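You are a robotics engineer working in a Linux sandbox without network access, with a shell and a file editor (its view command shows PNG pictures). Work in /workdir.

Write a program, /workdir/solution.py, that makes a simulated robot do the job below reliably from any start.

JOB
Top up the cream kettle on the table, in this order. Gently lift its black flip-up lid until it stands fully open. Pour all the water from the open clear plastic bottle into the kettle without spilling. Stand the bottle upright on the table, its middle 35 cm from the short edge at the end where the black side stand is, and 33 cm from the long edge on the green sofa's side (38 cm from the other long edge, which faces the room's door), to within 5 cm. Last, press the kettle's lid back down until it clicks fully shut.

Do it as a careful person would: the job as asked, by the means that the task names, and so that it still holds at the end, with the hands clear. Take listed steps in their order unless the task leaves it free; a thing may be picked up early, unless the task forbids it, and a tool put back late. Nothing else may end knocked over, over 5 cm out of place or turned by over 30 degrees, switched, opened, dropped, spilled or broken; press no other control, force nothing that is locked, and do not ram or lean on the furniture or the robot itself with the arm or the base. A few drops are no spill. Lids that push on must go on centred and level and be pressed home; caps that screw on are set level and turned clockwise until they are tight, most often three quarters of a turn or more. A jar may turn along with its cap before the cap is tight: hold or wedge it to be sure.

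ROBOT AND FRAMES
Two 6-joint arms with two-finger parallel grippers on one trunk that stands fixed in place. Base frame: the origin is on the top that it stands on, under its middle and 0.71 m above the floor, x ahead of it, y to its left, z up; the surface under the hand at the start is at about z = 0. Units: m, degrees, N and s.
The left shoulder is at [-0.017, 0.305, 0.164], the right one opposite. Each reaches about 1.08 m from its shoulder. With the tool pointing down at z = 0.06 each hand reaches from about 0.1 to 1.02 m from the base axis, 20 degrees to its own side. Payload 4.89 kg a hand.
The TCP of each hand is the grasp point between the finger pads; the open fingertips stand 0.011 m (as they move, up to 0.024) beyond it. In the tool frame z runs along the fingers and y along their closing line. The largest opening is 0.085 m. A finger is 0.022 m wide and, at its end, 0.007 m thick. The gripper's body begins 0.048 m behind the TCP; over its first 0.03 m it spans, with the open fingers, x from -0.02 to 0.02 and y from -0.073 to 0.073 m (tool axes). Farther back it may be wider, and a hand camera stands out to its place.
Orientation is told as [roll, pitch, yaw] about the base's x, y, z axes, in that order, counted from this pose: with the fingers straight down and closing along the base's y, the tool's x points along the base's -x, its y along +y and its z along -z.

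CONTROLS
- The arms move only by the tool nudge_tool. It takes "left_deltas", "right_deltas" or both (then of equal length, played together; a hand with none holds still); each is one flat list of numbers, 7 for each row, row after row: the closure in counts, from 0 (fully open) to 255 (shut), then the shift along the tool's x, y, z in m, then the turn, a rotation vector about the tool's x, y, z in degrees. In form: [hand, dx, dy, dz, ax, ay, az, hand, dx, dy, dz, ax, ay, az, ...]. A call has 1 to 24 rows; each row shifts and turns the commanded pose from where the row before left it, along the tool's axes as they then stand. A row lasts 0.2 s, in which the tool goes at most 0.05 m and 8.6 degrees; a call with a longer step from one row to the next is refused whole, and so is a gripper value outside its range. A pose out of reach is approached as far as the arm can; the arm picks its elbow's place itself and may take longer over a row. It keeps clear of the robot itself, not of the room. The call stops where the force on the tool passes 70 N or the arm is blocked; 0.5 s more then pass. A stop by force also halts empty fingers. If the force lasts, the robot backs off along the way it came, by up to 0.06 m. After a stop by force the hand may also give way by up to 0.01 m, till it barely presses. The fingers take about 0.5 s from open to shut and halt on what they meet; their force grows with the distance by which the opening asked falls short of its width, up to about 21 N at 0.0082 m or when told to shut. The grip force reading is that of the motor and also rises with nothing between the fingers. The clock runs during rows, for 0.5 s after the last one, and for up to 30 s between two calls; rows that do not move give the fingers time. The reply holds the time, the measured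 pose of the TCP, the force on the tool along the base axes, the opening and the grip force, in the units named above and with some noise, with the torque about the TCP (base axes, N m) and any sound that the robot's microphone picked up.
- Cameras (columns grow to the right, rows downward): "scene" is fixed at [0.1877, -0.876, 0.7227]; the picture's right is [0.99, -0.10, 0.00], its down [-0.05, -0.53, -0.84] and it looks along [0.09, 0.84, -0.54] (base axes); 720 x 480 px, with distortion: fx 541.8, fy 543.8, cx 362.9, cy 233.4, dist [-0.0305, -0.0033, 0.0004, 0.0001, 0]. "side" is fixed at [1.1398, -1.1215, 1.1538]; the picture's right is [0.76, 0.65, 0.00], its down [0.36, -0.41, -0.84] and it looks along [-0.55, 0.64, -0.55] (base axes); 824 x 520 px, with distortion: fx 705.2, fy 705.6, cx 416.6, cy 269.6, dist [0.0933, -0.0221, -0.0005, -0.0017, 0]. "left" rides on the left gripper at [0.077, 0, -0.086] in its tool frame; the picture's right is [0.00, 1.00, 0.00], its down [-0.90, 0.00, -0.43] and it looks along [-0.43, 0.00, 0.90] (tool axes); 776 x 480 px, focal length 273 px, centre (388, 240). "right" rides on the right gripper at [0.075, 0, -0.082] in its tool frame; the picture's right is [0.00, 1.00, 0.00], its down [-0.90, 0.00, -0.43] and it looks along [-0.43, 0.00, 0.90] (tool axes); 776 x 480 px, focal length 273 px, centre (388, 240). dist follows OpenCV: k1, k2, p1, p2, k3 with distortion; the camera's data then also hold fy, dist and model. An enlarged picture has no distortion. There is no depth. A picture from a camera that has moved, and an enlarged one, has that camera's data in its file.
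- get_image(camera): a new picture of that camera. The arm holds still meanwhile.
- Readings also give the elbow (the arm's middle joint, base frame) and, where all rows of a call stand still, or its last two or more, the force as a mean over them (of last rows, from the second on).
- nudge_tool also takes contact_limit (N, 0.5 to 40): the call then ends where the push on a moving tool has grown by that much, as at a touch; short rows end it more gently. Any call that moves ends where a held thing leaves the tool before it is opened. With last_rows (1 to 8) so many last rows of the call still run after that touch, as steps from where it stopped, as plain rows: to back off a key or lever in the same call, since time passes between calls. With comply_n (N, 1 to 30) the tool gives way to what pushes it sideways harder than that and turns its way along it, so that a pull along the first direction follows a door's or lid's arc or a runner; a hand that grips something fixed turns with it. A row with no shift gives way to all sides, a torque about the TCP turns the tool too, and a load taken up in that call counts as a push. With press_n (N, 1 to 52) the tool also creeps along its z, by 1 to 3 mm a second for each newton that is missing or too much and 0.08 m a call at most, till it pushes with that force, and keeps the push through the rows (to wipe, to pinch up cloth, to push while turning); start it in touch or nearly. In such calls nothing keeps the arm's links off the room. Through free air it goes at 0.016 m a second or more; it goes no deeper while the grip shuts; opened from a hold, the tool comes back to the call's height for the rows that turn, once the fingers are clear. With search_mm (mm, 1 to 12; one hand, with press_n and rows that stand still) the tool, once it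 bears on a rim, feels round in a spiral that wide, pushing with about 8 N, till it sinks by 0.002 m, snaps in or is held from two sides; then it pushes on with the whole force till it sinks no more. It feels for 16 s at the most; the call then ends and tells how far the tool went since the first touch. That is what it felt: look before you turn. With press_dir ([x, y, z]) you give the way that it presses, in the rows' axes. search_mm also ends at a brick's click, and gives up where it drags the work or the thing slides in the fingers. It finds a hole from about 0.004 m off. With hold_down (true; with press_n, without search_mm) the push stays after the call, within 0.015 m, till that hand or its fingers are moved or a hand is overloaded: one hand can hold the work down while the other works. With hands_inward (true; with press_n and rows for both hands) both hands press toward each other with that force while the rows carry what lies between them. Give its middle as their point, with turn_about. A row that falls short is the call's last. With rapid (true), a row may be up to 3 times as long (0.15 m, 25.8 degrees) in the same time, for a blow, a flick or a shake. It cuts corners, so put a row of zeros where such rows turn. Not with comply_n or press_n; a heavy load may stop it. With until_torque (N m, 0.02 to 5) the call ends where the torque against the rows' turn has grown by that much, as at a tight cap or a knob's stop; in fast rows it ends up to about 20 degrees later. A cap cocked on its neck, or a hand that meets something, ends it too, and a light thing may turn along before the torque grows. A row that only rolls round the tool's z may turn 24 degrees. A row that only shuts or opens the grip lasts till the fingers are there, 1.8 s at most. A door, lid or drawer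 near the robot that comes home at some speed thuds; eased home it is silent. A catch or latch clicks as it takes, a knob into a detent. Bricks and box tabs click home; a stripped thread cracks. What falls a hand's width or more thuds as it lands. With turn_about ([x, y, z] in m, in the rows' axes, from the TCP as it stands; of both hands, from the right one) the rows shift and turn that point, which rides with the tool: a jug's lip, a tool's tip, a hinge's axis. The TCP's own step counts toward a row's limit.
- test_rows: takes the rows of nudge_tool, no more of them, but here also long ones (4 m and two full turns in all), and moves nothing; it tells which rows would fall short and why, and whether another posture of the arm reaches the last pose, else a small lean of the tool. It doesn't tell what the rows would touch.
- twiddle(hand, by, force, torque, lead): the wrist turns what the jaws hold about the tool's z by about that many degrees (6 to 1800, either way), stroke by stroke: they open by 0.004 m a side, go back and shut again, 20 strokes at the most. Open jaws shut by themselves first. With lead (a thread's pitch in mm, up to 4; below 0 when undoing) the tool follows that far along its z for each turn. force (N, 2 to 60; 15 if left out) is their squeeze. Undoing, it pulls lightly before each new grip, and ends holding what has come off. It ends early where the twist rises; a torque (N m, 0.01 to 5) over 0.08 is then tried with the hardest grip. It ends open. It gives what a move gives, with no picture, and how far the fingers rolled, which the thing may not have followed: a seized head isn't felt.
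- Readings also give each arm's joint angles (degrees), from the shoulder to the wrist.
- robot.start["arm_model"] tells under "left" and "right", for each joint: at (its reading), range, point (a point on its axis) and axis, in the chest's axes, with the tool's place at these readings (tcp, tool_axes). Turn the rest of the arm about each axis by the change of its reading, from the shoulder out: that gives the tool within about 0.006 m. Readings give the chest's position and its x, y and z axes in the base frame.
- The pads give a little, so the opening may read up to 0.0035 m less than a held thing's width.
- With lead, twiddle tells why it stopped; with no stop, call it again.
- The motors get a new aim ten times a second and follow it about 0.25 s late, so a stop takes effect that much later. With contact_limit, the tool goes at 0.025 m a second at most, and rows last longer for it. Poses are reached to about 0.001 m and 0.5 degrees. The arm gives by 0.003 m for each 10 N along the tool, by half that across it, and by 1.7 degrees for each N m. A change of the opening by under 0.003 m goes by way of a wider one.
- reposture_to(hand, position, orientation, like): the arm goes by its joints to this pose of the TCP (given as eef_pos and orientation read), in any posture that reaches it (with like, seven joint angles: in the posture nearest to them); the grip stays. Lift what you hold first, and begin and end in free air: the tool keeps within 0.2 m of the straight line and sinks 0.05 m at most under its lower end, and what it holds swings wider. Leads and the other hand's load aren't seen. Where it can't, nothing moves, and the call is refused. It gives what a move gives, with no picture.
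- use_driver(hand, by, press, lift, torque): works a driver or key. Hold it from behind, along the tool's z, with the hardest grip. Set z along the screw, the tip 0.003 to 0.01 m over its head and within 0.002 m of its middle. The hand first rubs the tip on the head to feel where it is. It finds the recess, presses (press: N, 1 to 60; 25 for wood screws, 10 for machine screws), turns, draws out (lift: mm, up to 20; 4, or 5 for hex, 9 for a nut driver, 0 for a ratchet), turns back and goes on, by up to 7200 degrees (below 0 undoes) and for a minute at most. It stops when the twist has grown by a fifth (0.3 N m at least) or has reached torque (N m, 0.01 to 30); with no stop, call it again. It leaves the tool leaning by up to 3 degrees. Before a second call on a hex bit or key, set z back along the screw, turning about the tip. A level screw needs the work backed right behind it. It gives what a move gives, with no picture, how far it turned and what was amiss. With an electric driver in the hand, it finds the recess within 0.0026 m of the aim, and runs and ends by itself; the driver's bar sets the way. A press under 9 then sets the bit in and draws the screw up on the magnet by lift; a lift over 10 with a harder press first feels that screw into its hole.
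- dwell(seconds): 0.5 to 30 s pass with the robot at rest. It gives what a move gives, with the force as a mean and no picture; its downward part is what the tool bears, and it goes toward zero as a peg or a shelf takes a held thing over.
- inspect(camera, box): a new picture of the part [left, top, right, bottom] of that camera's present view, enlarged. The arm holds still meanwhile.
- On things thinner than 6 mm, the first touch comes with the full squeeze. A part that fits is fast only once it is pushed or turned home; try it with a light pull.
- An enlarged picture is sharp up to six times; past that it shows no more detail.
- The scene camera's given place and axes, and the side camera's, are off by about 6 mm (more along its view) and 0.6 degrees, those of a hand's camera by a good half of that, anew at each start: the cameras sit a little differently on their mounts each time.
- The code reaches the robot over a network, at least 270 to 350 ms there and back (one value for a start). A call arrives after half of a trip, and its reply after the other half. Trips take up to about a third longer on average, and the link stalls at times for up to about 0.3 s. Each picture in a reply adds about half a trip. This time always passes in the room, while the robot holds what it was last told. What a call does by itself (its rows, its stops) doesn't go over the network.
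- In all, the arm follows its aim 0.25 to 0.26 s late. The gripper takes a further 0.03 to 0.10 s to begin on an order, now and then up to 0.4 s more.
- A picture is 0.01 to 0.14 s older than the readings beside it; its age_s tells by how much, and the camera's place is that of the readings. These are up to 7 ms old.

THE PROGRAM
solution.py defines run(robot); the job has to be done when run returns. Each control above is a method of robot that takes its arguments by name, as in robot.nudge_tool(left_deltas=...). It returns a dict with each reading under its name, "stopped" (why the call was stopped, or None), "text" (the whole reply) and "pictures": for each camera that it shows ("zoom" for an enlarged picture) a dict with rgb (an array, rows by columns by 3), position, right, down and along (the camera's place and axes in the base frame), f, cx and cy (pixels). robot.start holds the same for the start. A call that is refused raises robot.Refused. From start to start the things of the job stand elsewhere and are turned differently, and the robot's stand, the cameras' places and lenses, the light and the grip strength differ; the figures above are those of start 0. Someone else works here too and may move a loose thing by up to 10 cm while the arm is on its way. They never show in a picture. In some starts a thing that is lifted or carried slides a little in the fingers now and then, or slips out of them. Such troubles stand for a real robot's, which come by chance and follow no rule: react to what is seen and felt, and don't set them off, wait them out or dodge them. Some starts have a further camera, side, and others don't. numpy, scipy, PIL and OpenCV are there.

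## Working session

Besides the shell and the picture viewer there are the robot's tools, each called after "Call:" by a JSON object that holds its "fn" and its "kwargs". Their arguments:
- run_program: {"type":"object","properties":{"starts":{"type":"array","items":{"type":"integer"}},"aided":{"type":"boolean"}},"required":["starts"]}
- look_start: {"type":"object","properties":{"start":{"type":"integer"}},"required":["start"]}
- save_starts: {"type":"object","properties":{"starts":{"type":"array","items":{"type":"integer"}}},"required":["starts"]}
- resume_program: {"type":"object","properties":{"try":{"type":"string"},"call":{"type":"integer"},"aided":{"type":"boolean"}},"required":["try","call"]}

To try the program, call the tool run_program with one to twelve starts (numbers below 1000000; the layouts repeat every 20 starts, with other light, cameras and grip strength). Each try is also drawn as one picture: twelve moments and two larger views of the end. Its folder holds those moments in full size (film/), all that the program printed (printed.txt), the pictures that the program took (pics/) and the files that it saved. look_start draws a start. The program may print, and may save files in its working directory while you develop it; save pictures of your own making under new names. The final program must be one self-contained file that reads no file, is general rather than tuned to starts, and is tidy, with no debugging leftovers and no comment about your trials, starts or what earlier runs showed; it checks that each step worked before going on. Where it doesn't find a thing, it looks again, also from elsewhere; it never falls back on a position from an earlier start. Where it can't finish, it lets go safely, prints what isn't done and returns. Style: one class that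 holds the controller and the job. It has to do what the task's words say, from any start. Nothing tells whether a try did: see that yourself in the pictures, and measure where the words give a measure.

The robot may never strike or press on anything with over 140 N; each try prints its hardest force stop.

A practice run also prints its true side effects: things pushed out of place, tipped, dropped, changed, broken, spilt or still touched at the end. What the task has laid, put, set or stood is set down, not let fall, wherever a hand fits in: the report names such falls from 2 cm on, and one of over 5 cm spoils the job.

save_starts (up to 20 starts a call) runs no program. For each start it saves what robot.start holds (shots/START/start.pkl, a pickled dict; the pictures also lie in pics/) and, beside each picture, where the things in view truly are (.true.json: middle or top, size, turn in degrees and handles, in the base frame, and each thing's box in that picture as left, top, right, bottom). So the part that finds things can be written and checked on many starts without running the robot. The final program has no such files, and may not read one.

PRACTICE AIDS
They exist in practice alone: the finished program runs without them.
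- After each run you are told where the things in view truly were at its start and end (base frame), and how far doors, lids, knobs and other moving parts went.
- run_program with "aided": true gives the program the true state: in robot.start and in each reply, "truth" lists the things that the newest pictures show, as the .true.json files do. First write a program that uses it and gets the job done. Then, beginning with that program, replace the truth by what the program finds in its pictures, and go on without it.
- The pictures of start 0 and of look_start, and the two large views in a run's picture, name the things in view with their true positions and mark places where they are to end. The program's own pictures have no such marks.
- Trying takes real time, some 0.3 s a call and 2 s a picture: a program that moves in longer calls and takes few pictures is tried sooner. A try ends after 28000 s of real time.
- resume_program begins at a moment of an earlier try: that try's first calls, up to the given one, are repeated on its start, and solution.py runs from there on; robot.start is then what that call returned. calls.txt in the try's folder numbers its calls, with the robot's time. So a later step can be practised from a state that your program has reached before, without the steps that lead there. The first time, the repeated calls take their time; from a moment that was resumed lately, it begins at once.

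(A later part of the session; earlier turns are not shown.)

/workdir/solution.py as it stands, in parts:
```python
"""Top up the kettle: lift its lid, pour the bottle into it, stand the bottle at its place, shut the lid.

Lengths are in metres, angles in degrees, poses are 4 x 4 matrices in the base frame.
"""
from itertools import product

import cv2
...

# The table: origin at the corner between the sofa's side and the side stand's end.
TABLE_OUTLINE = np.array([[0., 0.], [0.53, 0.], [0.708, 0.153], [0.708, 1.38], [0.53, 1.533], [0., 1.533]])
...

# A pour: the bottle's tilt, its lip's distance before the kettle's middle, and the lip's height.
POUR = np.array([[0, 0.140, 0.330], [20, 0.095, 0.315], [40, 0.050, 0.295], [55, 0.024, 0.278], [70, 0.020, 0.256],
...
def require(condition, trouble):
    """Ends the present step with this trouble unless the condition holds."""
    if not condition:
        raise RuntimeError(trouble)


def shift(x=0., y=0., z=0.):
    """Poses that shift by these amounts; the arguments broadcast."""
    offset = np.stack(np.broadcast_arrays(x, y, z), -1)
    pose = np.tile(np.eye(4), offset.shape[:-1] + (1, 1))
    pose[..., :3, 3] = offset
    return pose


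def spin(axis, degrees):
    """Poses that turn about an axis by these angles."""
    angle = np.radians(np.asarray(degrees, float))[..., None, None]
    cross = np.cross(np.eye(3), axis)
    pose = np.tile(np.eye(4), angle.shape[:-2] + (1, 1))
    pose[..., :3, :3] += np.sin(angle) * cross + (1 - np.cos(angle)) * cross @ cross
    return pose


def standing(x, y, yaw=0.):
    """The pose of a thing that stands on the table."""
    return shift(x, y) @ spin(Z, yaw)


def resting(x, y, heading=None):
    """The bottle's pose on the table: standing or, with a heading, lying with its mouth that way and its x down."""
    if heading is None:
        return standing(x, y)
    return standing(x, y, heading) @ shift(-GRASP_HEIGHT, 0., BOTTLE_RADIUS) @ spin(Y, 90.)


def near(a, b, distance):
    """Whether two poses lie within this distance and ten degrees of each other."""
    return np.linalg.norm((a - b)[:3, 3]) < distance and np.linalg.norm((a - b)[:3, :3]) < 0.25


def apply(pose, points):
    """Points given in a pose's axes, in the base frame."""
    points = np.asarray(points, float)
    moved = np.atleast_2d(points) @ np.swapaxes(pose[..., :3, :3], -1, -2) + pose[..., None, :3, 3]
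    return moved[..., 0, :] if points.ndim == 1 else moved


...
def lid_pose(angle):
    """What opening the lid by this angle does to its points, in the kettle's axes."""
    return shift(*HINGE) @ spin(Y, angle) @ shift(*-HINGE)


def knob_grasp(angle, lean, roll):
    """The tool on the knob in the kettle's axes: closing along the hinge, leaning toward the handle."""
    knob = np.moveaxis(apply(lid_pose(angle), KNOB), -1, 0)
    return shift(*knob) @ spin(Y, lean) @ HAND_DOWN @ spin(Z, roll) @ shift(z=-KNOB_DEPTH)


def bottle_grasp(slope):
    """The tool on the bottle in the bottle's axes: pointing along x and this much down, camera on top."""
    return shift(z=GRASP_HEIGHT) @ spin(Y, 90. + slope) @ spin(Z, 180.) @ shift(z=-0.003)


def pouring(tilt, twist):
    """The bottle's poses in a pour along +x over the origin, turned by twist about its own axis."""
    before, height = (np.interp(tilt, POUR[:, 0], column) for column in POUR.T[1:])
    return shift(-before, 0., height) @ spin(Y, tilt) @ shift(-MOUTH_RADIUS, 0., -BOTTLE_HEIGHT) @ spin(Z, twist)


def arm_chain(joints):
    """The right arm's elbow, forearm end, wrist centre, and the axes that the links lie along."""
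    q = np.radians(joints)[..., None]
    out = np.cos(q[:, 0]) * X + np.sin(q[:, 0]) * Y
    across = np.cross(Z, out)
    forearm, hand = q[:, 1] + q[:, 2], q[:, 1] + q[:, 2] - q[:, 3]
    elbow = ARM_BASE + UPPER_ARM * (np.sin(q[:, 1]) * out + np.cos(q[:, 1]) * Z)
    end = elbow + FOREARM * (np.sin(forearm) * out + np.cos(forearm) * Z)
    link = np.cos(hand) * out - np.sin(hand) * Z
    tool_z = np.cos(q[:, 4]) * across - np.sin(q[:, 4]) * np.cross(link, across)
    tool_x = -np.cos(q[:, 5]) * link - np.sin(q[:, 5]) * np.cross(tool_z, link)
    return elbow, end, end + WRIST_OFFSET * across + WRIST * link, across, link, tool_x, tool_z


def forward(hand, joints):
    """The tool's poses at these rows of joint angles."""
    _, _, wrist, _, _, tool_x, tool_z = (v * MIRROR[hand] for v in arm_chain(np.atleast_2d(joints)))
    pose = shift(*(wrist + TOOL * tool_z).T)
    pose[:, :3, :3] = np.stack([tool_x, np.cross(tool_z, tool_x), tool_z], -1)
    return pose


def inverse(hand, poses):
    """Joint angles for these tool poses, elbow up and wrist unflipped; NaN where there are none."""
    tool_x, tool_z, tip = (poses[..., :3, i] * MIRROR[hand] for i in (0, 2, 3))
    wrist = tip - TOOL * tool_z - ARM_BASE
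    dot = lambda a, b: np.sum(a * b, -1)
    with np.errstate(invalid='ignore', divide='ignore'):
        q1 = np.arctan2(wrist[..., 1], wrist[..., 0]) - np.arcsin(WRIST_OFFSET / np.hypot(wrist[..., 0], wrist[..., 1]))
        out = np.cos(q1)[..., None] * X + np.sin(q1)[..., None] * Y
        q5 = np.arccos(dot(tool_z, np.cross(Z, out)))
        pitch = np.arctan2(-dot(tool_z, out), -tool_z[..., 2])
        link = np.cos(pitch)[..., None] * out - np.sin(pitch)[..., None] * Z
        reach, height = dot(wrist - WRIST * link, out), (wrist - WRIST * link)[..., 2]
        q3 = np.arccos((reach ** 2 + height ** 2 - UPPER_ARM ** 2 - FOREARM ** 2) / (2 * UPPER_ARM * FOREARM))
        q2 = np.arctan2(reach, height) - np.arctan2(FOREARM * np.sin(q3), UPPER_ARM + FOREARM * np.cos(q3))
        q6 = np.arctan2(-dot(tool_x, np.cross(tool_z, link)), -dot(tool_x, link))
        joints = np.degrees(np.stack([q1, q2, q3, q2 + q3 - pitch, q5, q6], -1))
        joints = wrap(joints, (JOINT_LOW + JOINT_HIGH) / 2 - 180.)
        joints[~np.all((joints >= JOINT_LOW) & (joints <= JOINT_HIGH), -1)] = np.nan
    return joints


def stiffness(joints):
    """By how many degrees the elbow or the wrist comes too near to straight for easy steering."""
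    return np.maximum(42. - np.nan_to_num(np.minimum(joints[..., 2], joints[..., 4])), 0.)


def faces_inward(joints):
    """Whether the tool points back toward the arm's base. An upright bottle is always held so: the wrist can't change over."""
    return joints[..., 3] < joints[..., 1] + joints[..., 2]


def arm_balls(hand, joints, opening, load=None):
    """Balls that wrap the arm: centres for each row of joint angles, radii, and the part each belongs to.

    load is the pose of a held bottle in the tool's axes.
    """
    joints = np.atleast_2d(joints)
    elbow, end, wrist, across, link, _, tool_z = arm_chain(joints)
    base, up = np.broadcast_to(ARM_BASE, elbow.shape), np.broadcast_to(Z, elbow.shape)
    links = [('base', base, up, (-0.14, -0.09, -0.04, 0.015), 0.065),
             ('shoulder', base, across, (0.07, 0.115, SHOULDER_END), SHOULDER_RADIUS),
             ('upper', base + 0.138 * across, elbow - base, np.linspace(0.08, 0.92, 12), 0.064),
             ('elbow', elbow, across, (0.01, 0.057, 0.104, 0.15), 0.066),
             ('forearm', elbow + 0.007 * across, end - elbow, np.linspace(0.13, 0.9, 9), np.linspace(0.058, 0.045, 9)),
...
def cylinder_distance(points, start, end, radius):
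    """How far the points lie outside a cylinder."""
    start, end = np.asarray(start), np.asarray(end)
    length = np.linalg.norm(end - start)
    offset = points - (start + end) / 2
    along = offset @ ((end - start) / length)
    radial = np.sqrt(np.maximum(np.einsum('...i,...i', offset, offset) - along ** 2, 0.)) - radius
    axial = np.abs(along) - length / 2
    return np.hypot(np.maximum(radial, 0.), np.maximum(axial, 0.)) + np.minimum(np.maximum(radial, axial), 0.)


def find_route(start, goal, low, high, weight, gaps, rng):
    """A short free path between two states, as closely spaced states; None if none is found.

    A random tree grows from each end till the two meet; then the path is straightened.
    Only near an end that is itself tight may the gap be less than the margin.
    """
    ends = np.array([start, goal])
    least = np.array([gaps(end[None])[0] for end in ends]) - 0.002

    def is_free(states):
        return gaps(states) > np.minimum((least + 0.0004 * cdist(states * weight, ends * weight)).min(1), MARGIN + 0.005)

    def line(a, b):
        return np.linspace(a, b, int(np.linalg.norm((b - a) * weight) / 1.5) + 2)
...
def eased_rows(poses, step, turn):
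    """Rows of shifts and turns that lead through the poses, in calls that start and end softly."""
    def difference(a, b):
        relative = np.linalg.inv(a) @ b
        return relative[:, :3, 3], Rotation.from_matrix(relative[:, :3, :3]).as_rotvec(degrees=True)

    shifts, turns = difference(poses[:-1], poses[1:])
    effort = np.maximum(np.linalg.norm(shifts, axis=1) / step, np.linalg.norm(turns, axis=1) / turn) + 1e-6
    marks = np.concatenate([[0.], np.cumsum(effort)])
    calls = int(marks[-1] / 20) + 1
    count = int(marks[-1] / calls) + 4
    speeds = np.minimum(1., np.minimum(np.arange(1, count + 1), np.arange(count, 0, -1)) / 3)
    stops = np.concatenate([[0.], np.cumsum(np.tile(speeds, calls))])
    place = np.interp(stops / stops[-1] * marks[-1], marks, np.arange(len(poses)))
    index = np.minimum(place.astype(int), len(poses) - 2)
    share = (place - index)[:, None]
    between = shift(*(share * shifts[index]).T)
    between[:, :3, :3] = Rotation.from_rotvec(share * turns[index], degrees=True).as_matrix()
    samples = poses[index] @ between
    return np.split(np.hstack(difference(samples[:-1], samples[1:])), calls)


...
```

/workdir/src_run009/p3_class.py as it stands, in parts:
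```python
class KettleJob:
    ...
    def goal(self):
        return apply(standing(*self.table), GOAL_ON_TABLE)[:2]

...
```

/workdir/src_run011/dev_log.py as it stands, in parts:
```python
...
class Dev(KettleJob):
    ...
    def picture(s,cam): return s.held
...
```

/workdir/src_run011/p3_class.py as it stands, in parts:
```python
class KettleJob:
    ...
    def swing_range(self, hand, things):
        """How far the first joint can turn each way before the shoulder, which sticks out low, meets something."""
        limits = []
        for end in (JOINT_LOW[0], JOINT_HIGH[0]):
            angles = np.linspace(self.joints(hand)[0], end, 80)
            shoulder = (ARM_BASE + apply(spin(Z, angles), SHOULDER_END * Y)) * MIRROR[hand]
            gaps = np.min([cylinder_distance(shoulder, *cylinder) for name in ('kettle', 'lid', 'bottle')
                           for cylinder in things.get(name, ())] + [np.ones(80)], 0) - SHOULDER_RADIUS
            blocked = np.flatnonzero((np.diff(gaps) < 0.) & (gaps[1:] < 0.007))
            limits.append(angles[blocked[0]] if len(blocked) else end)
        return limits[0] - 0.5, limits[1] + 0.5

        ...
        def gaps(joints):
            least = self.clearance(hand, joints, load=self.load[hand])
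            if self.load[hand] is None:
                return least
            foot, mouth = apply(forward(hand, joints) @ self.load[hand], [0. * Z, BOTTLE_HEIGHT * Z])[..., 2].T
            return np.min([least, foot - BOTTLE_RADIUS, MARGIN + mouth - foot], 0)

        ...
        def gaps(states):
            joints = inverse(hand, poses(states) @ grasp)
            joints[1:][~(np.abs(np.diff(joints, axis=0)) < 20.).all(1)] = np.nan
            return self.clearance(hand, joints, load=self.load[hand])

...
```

```bash
cd /workdir && cat > src/p1_geom.py <<'EOF'
"""Top up the kettle: lift its lid, pour the bottle into it, stand the bottle at its place, shut the lid.

The file holds the geometry of the arms and the things, the fitting of the things' outlines to pictures,
and the class that drives the robot through the job.
Lengths are in metres, angles in degrees, and poses are 4 x 4 matrices in the base frame.
"""
from itertools import product

import cv2
import numpy as np
from scipy.spatial.distance import cdist
from scipy.spatial.transform import Rotation

X, Y, Z = np.eye(3)

# The right arm; the left one is its mirror image.
OTHER = {'left': 'right', 'right': 'left'}
MIRROR = {'left': np.array([1., -1., 1.]), 'right': np.ones(3)}
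ARM_BASE = np.array([0.06, -0.42, 0.164])
UPPER_ARM, FOREARM, WRIST_OFFSET, WRIST, TOOL = 0.425, 0.392, 0.134, 0.1, 0.242
SHOULDER_END, SHOULDER_RADIUS = 0.157, 0.061
JOINT_LOW = np.array([-100., -70., 16., -60., 20., -170.])
JOINT_HIGH = np.array([130., 100., 156., 265., 160., 170.])
JOINT_WEIGHT = np.array([1.0, 1.0, 0.8, 0.5, 0.4, 0.25])  # how much room a degree of each joint sweeps
FOLDED = np.array([-15., 48., 33., 90.])  # the second to fifth joints of an arm that is out of the way
HAND_DOWN = np.diag([-1., 1., -1., 1.])
HAND_CAMERA = np.array([0.077, 0., -0.086])
GRIPPER_ROW = 395  # from this row down, a hand's camera shows its own gripper
FULL_OPENING = 0.085
MARGIN = 0.02  # the gap that the arms keep on their way

# The kettle: origin at the middle of its foot, x toward its handle.
RIM_HEIGHT, LID_RADIUS, LID_OPEN = 0.197, 0.059, 82.
HINGE = np.array([0.061, 0., 0.199])
KNOB = np.array([-0.0135, 0., 0.222])
KNOB_WIDTH, KNOB_DEPTH = 0.024, 0.015
# How the hand may lean on the knob with the lid shut and open, the handiest first.
KNOB_LEANS = [(0., 45.), (0., 30.), (15., 50.), (-15., 20.), (0., 15.), (-25., 10.), (-25., 2.)]
# Cylinders to keep clear of, as two ends and a radius: body, spout, handle and switch; lid and knob.
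KETTLE_BULK = [((0, 0, 0), (0, 0, 0.06), 0.079), ((0, 0, 0.06), (0, 0, 0.11), 0.075),
               ((0, 0, 0.11), (0, 0, 0.155), 0.0695), ((0, 0, 0.155), (0, 0, RIM_HEIGHT), 0.0645),
               ((-0.056, 0, 0.165), (-0.056, 0, RIM_HEIGHT), 0.026),
               ((0.124, 0, 0.035), (0.122, 0, 0.19), 0.015), ((0.06, 0, 0.18), (0.122, 0, 0.18), 0.013),
               ((0.07, 0, 0.053), (0.124, 0, 0.053), 0.013),
               ((0.048, -0.087, 0), (0.048, -0.087, 0.035), 0.027)]
LID_BULK = [((0, 0, 0.192), (0, 0, 0.208), LID_RADIUS), ((KNOB[0], 0, 0.208), (KNOB[0], 0, 0.229), 0.013)]

# The bottle: origin at the middle of its foot.
BOTTLE_HEIGHT, BOTTLE_RADIUS, MOUTH_RADIUS = 0.213, 0.032, 0.012
BOTTLE_BULK = [((0, 0, 0), (0, 0, 0.15), BOTTLE_RADIUS + 0.002), ((0, 0, 0.15), (0, 0, BOTTLE_HEIGHT), 0.024)]
GRASP_HEIGHT, GRASP_SLOPES, GRIPPED_WIDTH, CARRY_HEIGHT = 0.08, (12., 24.), 0.059, 0.035

# The table: origin at the corner between the sofa's side and the side stand's end.
TABLE_OUTLINE = np.array([[0., 0.], [0.53, 0.], [0.708, 0.153], [0.708, 1.38], [0.53, 1.533], [0., 1.533]])
GOAL_ON_TABLE = np.array([0.33, 0.35, 0.])
# The side stand beyond the table's one end, and the small things at its other.
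SUNDRIES_BULK = [((0, y, 0.04), (0.55, y, 0.04), 0.1) for y in (-0.12, -0.26, 1.46)]
# The robot's mast between the arms.
MAST_BULK = [((-0.02, -0.015, 0), (-0.02, -0.015, 0.1), 0.075), ((-0.03, -0.015, 0.1), (-0.2, -0.015, 0.85), 0.022),
             ((-0.16, -0.015, 0.76), (-0.16, -0.015, 0.95), 0.1)]

# A pour: the bottle's tilt, its lip's distance before the kettle's middle, and the lip's height.
POUR = np.array([[0, 0.140, 0.330], [20, 0.095, 0.315], [40, 0.050, 0.295], [55, 0.024, 0.278], [70, 0.020, 0.256],
                 [80, 0.020, 0.243], [90, 0.020, 0.232], [105, 0.018, 0.222], [122, 0.016, 0.218]])
DRY_TILT, LAST_TILT = 55, 122  # no water runs before the one, and none is left at the other

# The share of a thing's outline that pictures have to bear out for it to count as seen.
SEEN = 0.27


def require(condition, trouble):
    """Ends the present step with this trouble unless the condition holds."""
    if not condition:
        raise RuntimeError(trouble)


# ---- Poses

def shift(x=0., y=0., z=0.):
    """Poses that shift by these amounts; the arguments broadcast."""
    offset = np.stack(np.broadcast_arrays(x, y, z), -1)
    pose = np.tile(np.eye(4), offset.shape[:-1] + (1, 1))
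    pose[..., :3, 3] = offset
    return pose


def spin(axis, degrees):
    """Poses that turn about an axis by these angles."""
    angle = np.radians(np.asarray(degrees, float))[..., None, None]
    cross = np.cross(np.eye(3), axis)
    pose = np.tile(np.eye(4), angle.shape[:-2] + (1, 1))
    pose[..., :3, :3] += np.sin(angle) * cross + (1 - np.cos(angle)) * cross @ cross
    return pose


def standing(x, y, yaw=0.):
    """The pose of a thing that stands on the table."""
    return shift(x, y) @ spin(Z, yaw)


def resting(x, y, heading=None):
    """The bottle's pose on the table: standing or, with a heading, lying with its mouth that way and its x down."""
    if heading is None:
        return standing(x, y)
    return standing(x, y, heading) @ shift(-GRASP_HEIGHT, 0., BOTTLE_RADIUS) @ spin(Y, 90.)


def near(a, b, distance):
    """Whether two poses lie within this distance and ten degrees of each other."""
    return np.linalg.norm((a - b)[:3, 3]) < distance and np.linalg.norm((a - b)[:3, :3]) < 0.25


def apply(pose, points):
    """Points given in a pose's axes, in the base frame."""
    points = np.asarray(points, float)
    moved = np.atleast_2d(points) @ np.swapaxes(pose[..., :3, :3], -1, -2) + pose[..., None, :3, 3]
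    return moved[..., 0, :] if points.ndim == 1 else moved


def dot(a, b):
    return np.einsum('...i,...i', a, b)


def unit(vectors):
    return vectors / np.maximum(np.linalg.norm(vectors, axis=-1, keepdims=True), 1e-12)


def wrap(degrees, low):
    return (degrees - low) % 360. + low


def combinations(*values):
    """Every combination of the values, one in each row."""
    return np.column_stack([grid.ravel() for grid in np.meshgrid(*values, indexing='ij')])


def lid_pose(angle):
    """What opening the lid by this angle does to its points, in the kettle's axes."""
    return shift(*HINGE) @ spin(Y, angle) @ shift(*-HINGE)


def knob_grasp(angle, lean, roll):
    """The tool on the knob in the kettle's axes: closing along the hinge, leaning toward the handle."""
    knob = np.moveaxis(apply(lid_pose(angle), KNOB), -1, 0)
    return shift(*knob) @ spin(Y, lean) @ HAND_DOWN @ spin(Z, roll) @ shift(z=-KNOB_DEPTH)


def bottle_grasp(slope):
    """The tool on the bottle in the bottle's axes: pointing along x and this much down, camera on top."""
    return shift(z=GRASP_HEIGHT) @ spin(Y, 90. + slope) @ spin(Z, 180.) @ shift(z=-0.003)


def pouring(tilt, twist):
    """The bottle's poses in a pour along +x over the origin, turned by twist about its own axis."""
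    before, height = (np.interp(tilt, POUR[:, 0], column) for column in POUR.T[1:])
    return shift(-before, 0., height) @ spin(Y, tilt) @ shift(-MOUTH_RADIUS, 0., -BOTTLE_HEIGHT) @ spin(Z, twist)


# ---- The arms

def arm_chain(joints):
    """The right arm's elbow, forearm end, wrist centre, and the axes that the links lie along."""
    q = np.radians(joints)[..., None]
    out = np.cos(q[:, 0]) * X + np.sin(q[:, 0]) * Y
    across = np.cross(Z, out)
    forearm, hand = q[:, 1] + q[:, 2], q[:, 1] + q[:, 2] - q[:, 3]
    elbow = ARM_BASE + UPPER_ARM * (np.sin(q[:, 1]) * out + np.cos(q[:, 1]) * Z)
    end = elbow + FOREARM * (np.sin(forearm) * out + np.cos(forearm) * Z)
    link = np.cos(hand) * out - np.sin(hand) * Z
    tool_z = np.cos(q[:, 4]) * across - np.sin(q[:, 4]) * np.cross(link, across)
    tool_x = -np.cos(q[:, 5]) * link - np.sin(q[:, 5]) * np.cross(tool_z, link)
    return elbow, end, end + WRIST_OFFSET * across + WRIST * link, across, link, tool_x, tool_z


def forward(hand, joints):
    """The tool's poses at these rows of joint angles."""
    _, _, wrist, _, _, tool_x, tool_z = (v * MIRROR[hand] for v in arm_chain(np.atleast_2d(joints)))
    pose = shift(*(wrist + TOOL * tool_z).T)
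    pose[:, :3, :3] = np.stack([tool_x, np.cross(tool_z, tool_x), tool_z], -1)
    return pose


def inverse(hand, poses):
    """Joint angles for these tool poses, elbow up and wrist unflipped; NaN where there are none."""
    tool_x, tool_z, tip = (poses[..., :3, i] * MIRROR[hand] for i in (0, 2, 3))
    wrist = tip - TOOL * tool_z - ARM_BASE
    x, y = wrist[..., 0], wrist[..., 1]
    with np.errstate(invalid='ignore', divide='ignore'):
        q1 = np.arctan2(y, x) - np.arcsin(WRIST_OFFSET / np.hypot(x, y))
        out = np.cos(q1)[..., None] * X + np.sin(q1)[..., None] * Y
        q5 = np.arccos(dot(tool_z, np.cross(Z, out)))
        pitch = np.arctan2(-dot(tool_z, out), -tool_z[..., 2])
        link = np.cos(pitch)[..., None] * out - np.sin(pitch)[..., None] * Z
        reach, height = dot(wrist - WRIST * link, out), (wrist - WRIST * link)[..., 2]
        q3 = np.arccos((reach ** 2 + height ** 2 - UPPER_ARM ** 2 - FOREARM ** 2) / (2 * UPPER_ARM * FOREARM))
        q2 = np.arctan2(reach, height) - np.arctan2(FOREARM * np.sin(q3), UPPER_ARM + FOREARM * np.cos(q3))
        q6 = np.arctan2(-dot(tool_x, np.cross(tool_z, link)), -dot(tool_x, link))
        joints = np.degrees(np.stack([q1, q2, q3, q2 + q3 - pitch, q5, q6], -1))
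        joints = wrap(joints, (JOINT_LOW + JOINT_HIGH) / 2 - 180.)
        joints[~np.all((joints >= JOINT_LOW) & (joints <= JOINT_HIGH), -1)] = np.nan
    return joints


def stiffness(joints):
    """By how many degrees the elbow or the wrist comes too near to straight for easy steering."""
    return np.maximum(42. - np.nan_to_num(np.minimum(joints[..., 2], joints[..., 4])), 0.)


def faces_inward(joints):
    """Whether the tool points back toward the arm's base.

    An upright bottle is always held so, as the wrist can't change over without tilting it.
    """
    return joints[..., 3] < joints[..., 1] + joints[..., 2]


def arm_balls(hand, joints, opening, load=None):
    """Balls that wrap the arm: centres for each row of joint angles, radii, and the part each belongs to.

    load is the pose of a held bottle in the tool's axes.
    """
    joints = np.atleast_2d(joints)
    elbow, end, wrist, across, link, _, tool_z = arm_chain(joints)
    base, up = np.broadcast_to(ARM_BASE, elbow.shape), np.broadcast_to(Z, elbow.shape)
    links = [('base', base, up, (-0.14, -0.09, -0.04, 0.015), 0.065),
             ('shoulder', base, across, (0.07, 0.115, SHOULDER_END), SHOULDER_RADIUS),
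             ('upper', base + 0.138 * across, elbow - base, np.linspace(0.08, 0.92, 12), 0.064),
             ('elbow', elbow, across, (0.01, 0.057, 0.104, 0.15), 0.066),
             ('forearm', elbow + 0.007 * across, end - elbow, np.linspace(0.13, 0.9, 9), np.linspace(0.058, 0.045, 9)),
             ('wrist 1', end, across, (-0.012, 0.04, 0.09), 0.046),
             ('wrist 2', wrist, link, (-0.115, -0.06), 0.046),
             ('wrist 3', wrist, tool_z, (-0.015, 0.03, 0.075), 0.046)]
    balls = [(part, (origin + along * way) * MIRROR[hand], radius)
             for part, origin, way, places, radii in links for along, radius in np.broadcast(places, radii)]
    gripper = [((0., 0., -0.125), 0.044), ((0., 0., -0.085), 0.042), ((0.08, 0., -0.095), 0.026),
               ((0.05, 0., -0.11), 0.015), ((-0.04, 0., -0.093), 0.028)]
    finger = [(0.052, -0.078, 0.022), (0.014 + opening / 2, -0.04, 0.022),
              (0.005 + opening / 2, -0.012, 0.014), (0.004 + opening / 2, 0.008, 0.014)]
    gripper += [((0., side * y, z), radius) for side in (-1, 1) for y, z, radius in finger]
    tool = forward(hand, joints)
    balls += [('hand', apply(tool, point), radius) for point, radius in gripper]
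    if load is not None:
        heights = 0.018, 0.052, 0.086, 0.12, 0.15, 0.175, 0.2
        girths = 0.037, 0.036, 0.036, 0.035, 0.028, 0.02, 0.017
        balls += [('load', apply(tool @ load, height * Z), radius) for height, radius in zip(heights, girths)]
    parts, centres, radii = zip(*balls)
    return np.stack(centres, 1), np.array(radii), np.array(parts)


def placed_bulk(pose, cylinders):
    """A thing's cylinders with the thing at this pose."""
    return [(apply(pose, start), apply(pose, end), radius) for start, end, radius in cylinders]


def cylinder_distance(points, start, end, radius):
    """How far the points lie outside a cylinder."""
    start, end = np.asarray(start), np.asarray(end)
    length = np.linalg.norm(end - start)
    offset = points - (start + end) / 2
    along = offset @ ((end - start) / length)
    radial = np.sqrt(np.maximum(dot(offset, offset) - along ** 2, 0.)) - radius
    axial = np.abs(along) - length / 2
    return np.hypot(np.maximum(radial, 0.), np.maximum(axial, 0.)) + np.minimum(np.maximum(radial, axial), 0.)


def find_route(start, goal, low, high, weight, gaps, rng):
    """A short free path between two states, as closely spaced states; None if none is found.

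    A random tree grows from each end till the two meet; then the path is straightened.
    Only near an end that is itself tight may the gap be less than the margin.
    """
    ends = np.array([start, goal])
    least = np.array([gaps(end[None])[0] for end in ends]) - 0.002

    def is_free(states):
        needed = (least + 0.0004 * cdist(states * weight, ends * weight)).min(1)
        return gaps(states) > np.minimum(needed, MARGIN + 0.005)

    def line(a, b):
        return np.linspace(a, b, int(np.linalg.norm((b - a) * weight) / 1.5) + 2)

    def grow(tree, toward):
        nearest = min(tree, key=lambda path: np.linalg.norm((path[-1] - toward) * weight))
        states = line(nearest[-1], toward)
        blocked = np.flatnonzero(~is_free(states))
        reached = states[1:max(blocked[0] - 1, 0)] if len(blocked) else states[1:]
        if len(reached):
            tree.append(np.vstack([nearest, reached]))
        return len(reached) > 0, len(blocked) == 0

    def connect():
        trees = [start[None]], [goal[None]]
        for attempt in range(500):
            own, far = trees[attempt % 2], trees[1 - attempt % 2]
            toward = own[rng.integers(len(own))][-1] + rng.normal(size=len(start)) * 18. / weight
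            if grow(own, np.clip(toward, low, high))[0] and grow(far, own[-1][-1])[1]:
                return straighten(np.vstack([trees[0][-1], trees[1][-1][-2::-1]]))
        return None

    def straighten(path):
        for _ in range(70):
            first, last = np.sort(rng.choice(len(path), 2, replace=False))
            cut = line(path[first], path[last])
            if len(cut) < last - first + 1 and is_free(cut).all():
                path = np.vstack([path[:first], cut, path[last + 1:]])
        return path

    if least[0] < -0.03 or least[1] < 0.:
        return None
    if is_free(line(start, goal)).all():
        return line(start, goal)
    path = connect()
    return path if path is None else min((way for way in (path, connect(), connect()) if way is not None), key=len)


def eased_rows(poses, step, turn):
    """Rows of shifts and turns that lead through the poses, in calls that start and end softly."""
    def difference(a, b):
        relative = np.linalg.inv(a) @ b
        return relative[:, :3, 3], Rotation.from_matrix(relative[:, :3, :3]).as_rotvec(degrees=True)

    shifts, turns = difference(poses[:-1], poses[1:])
    effort = np.maximum(np.linalg.norm(shifts, axis=1) / step, np.linalg.norm(turns, axis=1) / turn) + 1e-6
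    marks = np.concatenate([[0.], np.cumsum(effort)])
    calls = int(marks[-1] / 20) + 1
    count = int(marks[-1] / calls) + 4
    speeds = np.minimum(1., np.minimum(np.arange(1, count + 1), np.arange(count, 0, -1)) / 3)
    stops = np.concatenate([[0.], np.cumsum(np.tile(speeds, calls))])
    place = np.interp(stops / stops[-1] * marks[-1], marks, np.arange(len(poses)))
    index = np.minimum(place.astype(int), len(poses) - 2)
    share = (place - index)[:, None]
    between = shift(*(share * shifts[index]).T)
    between[:, :3, :3] = Rotation.from_rotvec(share * turns[index], degrees=True).as_matrix()
    samples = poses[index] @ between
    return np.split(np.hstack(difference(samples[:-1], samples[1:])), calls)
EOF
cat > src/p2_vision.py <<'EOF'


# ---- Matching outlines to pictures

def prepared(picture, doubt):
    """A picture as the matching needs it: the camera's data, their doubt in pixels, and the directions of its edges.

    Its screen tells for each pixel how far the view is free.
    """
    shades = cv2.GaussianBlur(np.sqrt(picture['rgb'].astype(np.float32) + 4.), (0, 0), 0.8)
    across, down = (cv2.Sobel(shades, cv2.CV_32F, *order, scale=1 / 8) for order in ((1, 0), (0, 1)))
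    strength = np.sqrt(np.sum(across ** 2 + down ** 2, -1))
    scale = (strength + 1e-6) * (cv2.dilate(strength, np.ones((5, 5))) + 0.12)
    edges = np.dstack([np.sum(across ** 2 - down ** 2, -1), np.sum(2 * across * down, -1)]) / scale[..., None]
    return dict(position=np.array(picture['position'], float),
                axes=np.array([picture[name] for name in ('right', 'down', 'along')], float),
                focal=np.array([picture['f'], picture.get('fy', picture['f'])]),
                centre=np.array([picture['cx'], picture['cy']]) - 0.5, dist=picture.get('dist', (0., 0.)),
                doubt=doubt, edges=edges, blurred={}, screen=np.full(strength.shape, 9., np.float32))


def project(view, local):
    """The pixels at which points in the camera's axes show."""
    flat = local[..., :2] / np.maximum(local[..., 2:], 1e-3)
    square = np.minimum(np.sum(flat ** 2, -1, keepdims=True), 2.)
    distorted = flat * (1 + square * (view['dist'][0] + square * view['dist'][1]))
    return (distorted * view['focal'] + view['centre']).astype(np.float32)


def hide(view, centres, radii):
    """Notes, for each pixel, how far off the nearest of these balls is: what lies behind it can't be seen."""
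    height, width = view['screen'].shape
    pixels = np.stack(np.meshgrid(np.arange(1.5, width, 4.), np.arange(1.5, height, 4.)), -1)
    rays = unit(np.dstack([(pixels - view['centre']) / view['focal'], np.ones(pixels.shape[:2])])).astype(np.float32)
    local = ((centres - view['position']) @ view['axes'].T).astype(np.float32)
    beyond = np.sum(local ** 2, -1) - radii ** 2
    along = rays @ local.T
    nearest = np.where((beyond > 2e-4) & (along > np.sqrt(np.abs(beyond))), along, 9.).min(-1) * rays[..., 2]
    view['screen'] = np.minimum(view['screen'], cv2.resize(nearest, (width, height), interpolation=cv2.INTER_NEAREST))


def strokes(line, radii=0., facing=(0., 0., 0.), weight=1., spacing=0.008):
    """Rows for the edges along a line of points: the line itself or, with radii, both sides of the body round it.

    A row holds a point, the line's direction, radius, flare, side, weight, and the way it has to face to be seen.
    """
    line = np.asarray(line, float)
    table = np.column_stack([line, np.broadcast_to(radii, len(line)), np.broadcast_to(facing, line.shape)])
    marks = np.concatenate([[0.], np.cumsum(np.linalg.norm(np.diff(line, axis=0), axis=1))])
    count = max(round(marks[-1] / spacing), 1)
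    stops = np.linspace(0., marks[-1], 4 * count + 1)
    table = np.column_stack([np.interp(stops, marks, column) for column in table.T])
    middle, change = table[2::4], table[3::4] - table[1::4]
    flare = change[:, 3] / np.linalg.norm(change[:, :3], axis=1)
    sides = (-1, 1) if np.any(radii) else (1,)
    return np.vstack([np.column_stack([middle[:, :3], unit(change[:, :3]), middle[:, 3], flare, np.full(count, side),
                                       np.full(count, weight), middle[:, 4:]]) for side in sides])


def hoop(radius, height, x=0., arc=(0., 360.), lift=None, **options):
    """Strokes along a level circle. With lift, only that part shows whose outside, raised so much, faces the camera."""
    ways = apply(spin(Z, np.linspace(*arc, 49)), X)
    return strokes((x, 0., height) + radius * ways, facing=0 * ways if lift is None else ways + lift * Z, **options)


def turned(profile, **options):
    """Strokes along both sides of an upright round body with these heights and radii."""
    heights, radii = np.transpose(profile)
    return strokes(heights[:, None] * Z, radii, **options)


# The outlines: the open fingers in the tool's axes, the things in their own.
FINGERTIP = [[(-0.011, 0.0427, -0.02), (-0.011, 0.0427, 0.004)], [(-0.006, 0.0427, 0.011), (0.006, 0.0427, 0.011)],
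             [(0.01, 0.044, 0.009), (0.01, 0.049, 0.009)], [(0.011, 0.045, -0.0265), (0.011, 0.049, -0.0265)]]
FINGERTIPS = np.vstack([strokes(np.multiply(line, (1, side, 1)), spacing=0.002)
                        for side in (-1, 1) for line in FINGERTIP])
KETTLE_WALL = [(0.025, 0.0785), (0.08, 0.073), (0.135, 0.0665), (0.185, 0.0615)]
SPOUT = [(-0.041, -0.0435, 0.1965), (-0.0575, -0.025, 0.1965), (-0.082, -0.005, 0.1955),
         (-0.082, 0.005, 0.1955), (-0.0575, 0.025, 0.1965), (-0.041, 0.0435, 0.1965)]
HANDLE = [(0.07, 0., 0.18), (0.104, 0., 0.18), (0.116, 0., 0.172), (0.121, 0., 0.155),
          (0.1275, 0., 0.07), (0.122, 0., 0.057), (0.11, 0., 0.053), (0.085, 0., 0.053)]
KETTLE_BODY = np.vstack([turned(KETTLE_WALL, spacing=0.016), hoop(0.079, 0.017, lift=0.1, spacing=0.016),
                         hoop(0.0595, RIM_HEIGHT, spacing=0.016)])
KETTLE = np.vstack([turned(KETTLE_WALL), hoop(0.079, 0.017, lift=0.1), hoop(0.0595, RIM_HEIGHT, arc=(-135., 135.)),
                    strokes(SPOUT, weight=1.5), strokes(HANDLE, 0.011)])
LID = np.vstack([hoop(LID_RADIUS, 0.1995, arc=(-135., 135.)),
                 strokes([(-0.043, -0.036, 0.2005), (-0.043, 0.036, 0.2005)], weight=1.5),
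                 hoop(0.0115, 0.221, KNOB[0], spacing=0.006)])
BOTTLE_WALL = [(0.008, 0.032), (0.066, 0.0325), (0.112, 0.0325), (0.136, 0.0318), (0.188, 0.0125)]
BOTTLE = np.vstack([turned(BOTTLE_WALL, spacing=0.006), hoop(0.0305, 0.002, lift=0., spacing=0.006),
                    hoop(0.0325, 0.0665, lift=0., spacing=0.005), hoop(0.0325, 0.1113, spacing=0.005),
                    hoop(0.0155, 0.2005, spacing=0.005)])
HELD_BOTTLE = np.vstack([turned([(0.112, 0.032), (0.136, 0.031), (0.188, 0.012)], spacing=0.004),
                         hoop(0.032, 0.1115, spacing=0.004, weight=1.5), hoop(0.032, 0.064, spacing=0.005),
                         hoop(0.0155, 0.2005, spacing=0.005)])
TABLE = strokes([(x, y, 0.) for x, y in (*TABLE_OUTLINE, TABLE_OUTLINE[0])], spacing=0.03)


def outline(view, shape, poses):
    """Where a shape's edges lie at these poses: points in the camera's axes, their normals, and weights."""
    rotation = (view['axes'] @ poses[:, :3, :3]).transpose(0, 2, 1).astype(np.float32)
    origin = ((poses[:, None, :3, 3] - view['position']) @ view['axes'].T).astype(np.float32)
    shape = shape.astype(np.float32)
    centre, along, facing = shape[:, :3] @ rotation + origin, shape[:, 3:6] @ rotation, shape[:, 10:] @ rotation
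    radius, flare, side = shape[:, 6:7], shape[:, 7:8], shape[:, 8:9]
    height = -dot(centre, along)[..., None]
    toward = -centre - height * along
    distance = np.sqrt(dot(toward, toward))[..., None] + 1e-9
    cosine = np.clip((radius + flare * height) / distance, -1., 1.)
    out = (cosine * toward + side * np.sqrt(1 - cosine ** 2) * np.cross(along, toward)) / distance
    seen = (np.abs(cosine[..., 0]) < 0.97) & (dot(facing, centre) <= 0.)
    length = distance[..., 0] / np.sqrt(dot(centre, centre))
    return centre + radius * out, out - flare * along, seen * length * shape[:, 9]


def behind_lid(view, points, lids):
    """Which of these points, given in the camera's axes, the lid hides at each of its poses."""
    centre = ((apply(lids, HINGE * Z) - view['position']) @ view['axes'].T)[:, None].astype(np.float32)
    normal = (lids[:, :3, 2] @ view['axes'].T)[..., None].astype(np.float32)
    share = (centre @ normal) / (points @ normal + 1e-9)
    return (share[..., 0] < 0.98) & (np.sum((share * points - centre) ** 2, -1) < (LID_RADIUS - 0.003) ** 2)


def blurred_edges(view, pixels):
    """A picture's edges, spread over about so many pixels."""
    level = round(2 * np.log2(max(pixels, view['doubt'])))
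    if level not in view['blurred']:
        sigma = 2 ** (level / 2)
        blurred = cv2.GaussianBlur(view['edges'], (0, 0), sigma) * np.hypot(1., sigma / 1.1)
        view['blurred'][level] = blurred / np.maximum(np.linalg.norm(blurred, axis=-1, keepdims=True), 1.)
    return view['blurred'][level]


def agreement(view, shape, poses, slack, lids=None):
    """How much of a shape's outline lies within slack of a picture's edges, and how much is in view, for each pose."""
    points, normals, weights = outline(view, shape, poses)
    if lids is not None:
        weights = weights * ~behind_lid(view, points, lids)
    pixels, depth = project(view, points), points[..., 2]
    weights = weights * (depth > 0.02) * (cv2.remap(view['screen'], pixels, None, cv2.INTER_NEAREST) > depth)
    spread = slack * view['focal'][0] / max(np.median(depth[:, ::8]), 0.1)
    edges = cv2.remap(blurred_edges(view, spread), pixels, None, cv2.INTER_LINEAR)
    across, down = normals[..., 0], normals[..., 1]
    fit = edges[..., 0] * (across ** 2 - down ** 2) + edges[..., 1] * 2 * across * down
    return np.sum(fit / (across ** 2 + down ** 2 + 1e-9) * weights, 1), np.sum(weights, 1)


def match(views, parts, slack, lids=None):
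    """The share of an outline that the pictures bear out, for each row of poses; a part is a shape and its poses."""
    def total(batch):
        return np.sum([agreement(view, shape, poses[batch], slack, None if lids is None else lids[batch])
                       for view in views for shape, poses in parts], 0)

    found, seen = np.hstack([total(slice(first, first + 2000)) for first in range(0, len(parts[0][1]), 2000)])
    return found / (seen + 0.25 * np.sqrt(len(views)) * sum(shape[:, 9].sum() for shape, _ in parts))


def peaks(states, scores, count, apart):
    """The best-scoring states that lie this far apart."""
    scores, best = scores.copy(), []
    for _ in range(count):
        best.append(states[np.argmax(scores)])
        scores[np.all(np.abs(states - best[-1]) <= apart, 1)] = -1.
    return best


def climb(score, start, steps, slack):
    """The best state near a start, by steps along each of its values and their pairs, halved twice."""
    state = np.array(start, float)
    moves = combinations(*[(0, -1, 1)] * len(steps))
    moves = moves[np.abs(moves).sum(1) <= 2] * steps
    for size in (1., 0.5, 0.25):
        for _ in range(12):
            best = np.argmax(score(state + size * moves, slack))
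            if best == 0:
                break
            state += size * moves[best]
    return state


def best_fit(score, starts, stages):
    """The best state that climbing from these starts leads to, and its score; a stage is a slack and its steps."""
    states = np.array(starts, float)
    for slack, steps in stages:
        states = np.array([climb(score, state, steps, slack) for state in states])
        scores = score(states, slack)
        states = states[np.argsort(-scores)[:4]]
    return states[0], scores.max()


def places_in(region, step):
    """A grid of places over a region, given as its lowest and its highest corner."""
    return combinations(*(np.arange(low, high + step / 2, step) for low, high in zip(*region)))


def mount_error(view, tool):
    """How far a hand's camera is from its given place, in its own axes, told by where the open fingers show."""
    def score(offsets, slack):
        return np.divide(*agreement(view, FINGERTIPS, tool @ shift(*offsets.T), slack))

    offsets = 0.0015 * combinations(range(-7, 8), range(-6, 7), range(-11, 12))
    offset, quality = best_fit(score, [offsets[np.argmax(score(offsets, 0.001))]], [(0., (0.001, 0.001, 0.001))])
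    return -view['axes'] @ tool[:3, :3] @ offset if quality > 0.55 else None


def fit_table(views):
    """The place and turn of the table that the robot stands on, and how well the pictures bear them out."""
    def score(states, slack):
        return match(views, [(TABLE, standing(*states.T))], slack)

    states = combinations(np.arange(-0.4, 0.01, 0.016), np.arange(-1.1, -0.45, 0.016), np.arange(-8., 8.1, 2.))
    starts = peaks(states, score(states, 0.012), 5, (0.04, 0.04, 4.))
    return best_fit(score, starts, [(0.01, (0.01, 0.01, 1.)), (0.003, (0.004, 0.004, 0.4))])


def fit_kettle(views, region, slack, expected):
    """The kettle's place in a region, its turn and its lid's angle, and how well the pictures bear them out."""
    def score(states, slack):
        poses, angles = standing(*states.T[:3]), np.clip(states[:, 3], 0., LID_OPEN)
        lids = poses @ lid_pose(angles)
        return match(views, [(KETTLE, poses), (LID, lids)], slack, lids) - 0.0005 * np.abs(angles - expected[3])

    places, starts = places_in(region, 0.007), [expected]
    for place in peaks(places, match(views, [(KETTLE_BODY, standing(*places.T))], 0.004), 8, 0.02):
        states = combinations(*place, np.arange(0., 360., 6.), np.linspace(0., LID_OPEN, 5))
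        starts += peaks(states, score(states, 0.004), 2, (1., 1., 20., 25.))
    return best_fit(score, starts, [(0.003, (0.004, 0.004, 3., 4.)), (slack, (0.0015, 0.0015, 1.5, 2.))])


def fit_bottle(views, region, slack):
    """Where in a region the bottle stands, and how well the pictures bear that out."""
    def score(places, slack, shape=BOTTLE):
        return match(views, [(shape, standing(*places.T))], slack)

    places = places_in(region, 0.006)
    starts = peaks(places, score(places, 0.003, BOTTLE[::2]), 8, 0.015)
    return best_fit(score, starts, [(0.002, (0.003, 0.003)), (slack, (0.0015, 0.0015))])


def fit_fallen(views, region, slack):
    """Where in a region the bottle lies on its side, its heading, and how well the pictures bear them out."""
    def score(states, slack, shape=BOTTLE):
        return match(views, [(shape, resting(*states.T))], slack)

    states = np.array([(*place, heading) for place in places_in(region, 0.012) for heading in range(0, 360, 10)])
    starts = peaks(states, score(states, 0.004, BOTTLE[::2]), 12, (0.025, 0.025, 25.))
    return best_fit(score, starts, [(0.003, (0.005, 0.005, 4.)), (slack, (0.002, 0.002, 1.5))])


def fit_load(view, tool, load):
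    """The held bottle's pose in the tool's axes, and its score: it can slide and swing between the pads.

    Of two fits that are about as good, the one nearer to its last pose counts.
    """
    def loads(states):
        return shift(states[..., 0], 0., states[..., 1]) @ spin(Y, states[..., 2]) @ load

    def score(states, slack):
        change = np.linalg.norm(states * (3., 3., 0.008), axis=-1)
        return match([view], [(HELD_BOTTLE, tool @ loads(states))], slack) - change

    states = combinations(np.arange(-0.039, 0.04, 0.003), np.arange(-0.021, 0.022, 0.003), np.arange(-12., 13., 2.))
    starts = [np.zeros(3), *peaks(states, score(states, 0.0015), 6, (0.005, 0.005, 4.))]
    state, quality = best_fit(score, starts, [(0.001, (0.002, 0.002, 1.5)), (0.0005, (0.001, 0.001, 1.))])
    return loads(state), quality
EOF
awk 'length>120{print FILENAME": "FNR": "length}' src/p1_geom.py src/p2_vision.py
```

```text
(no output)
```

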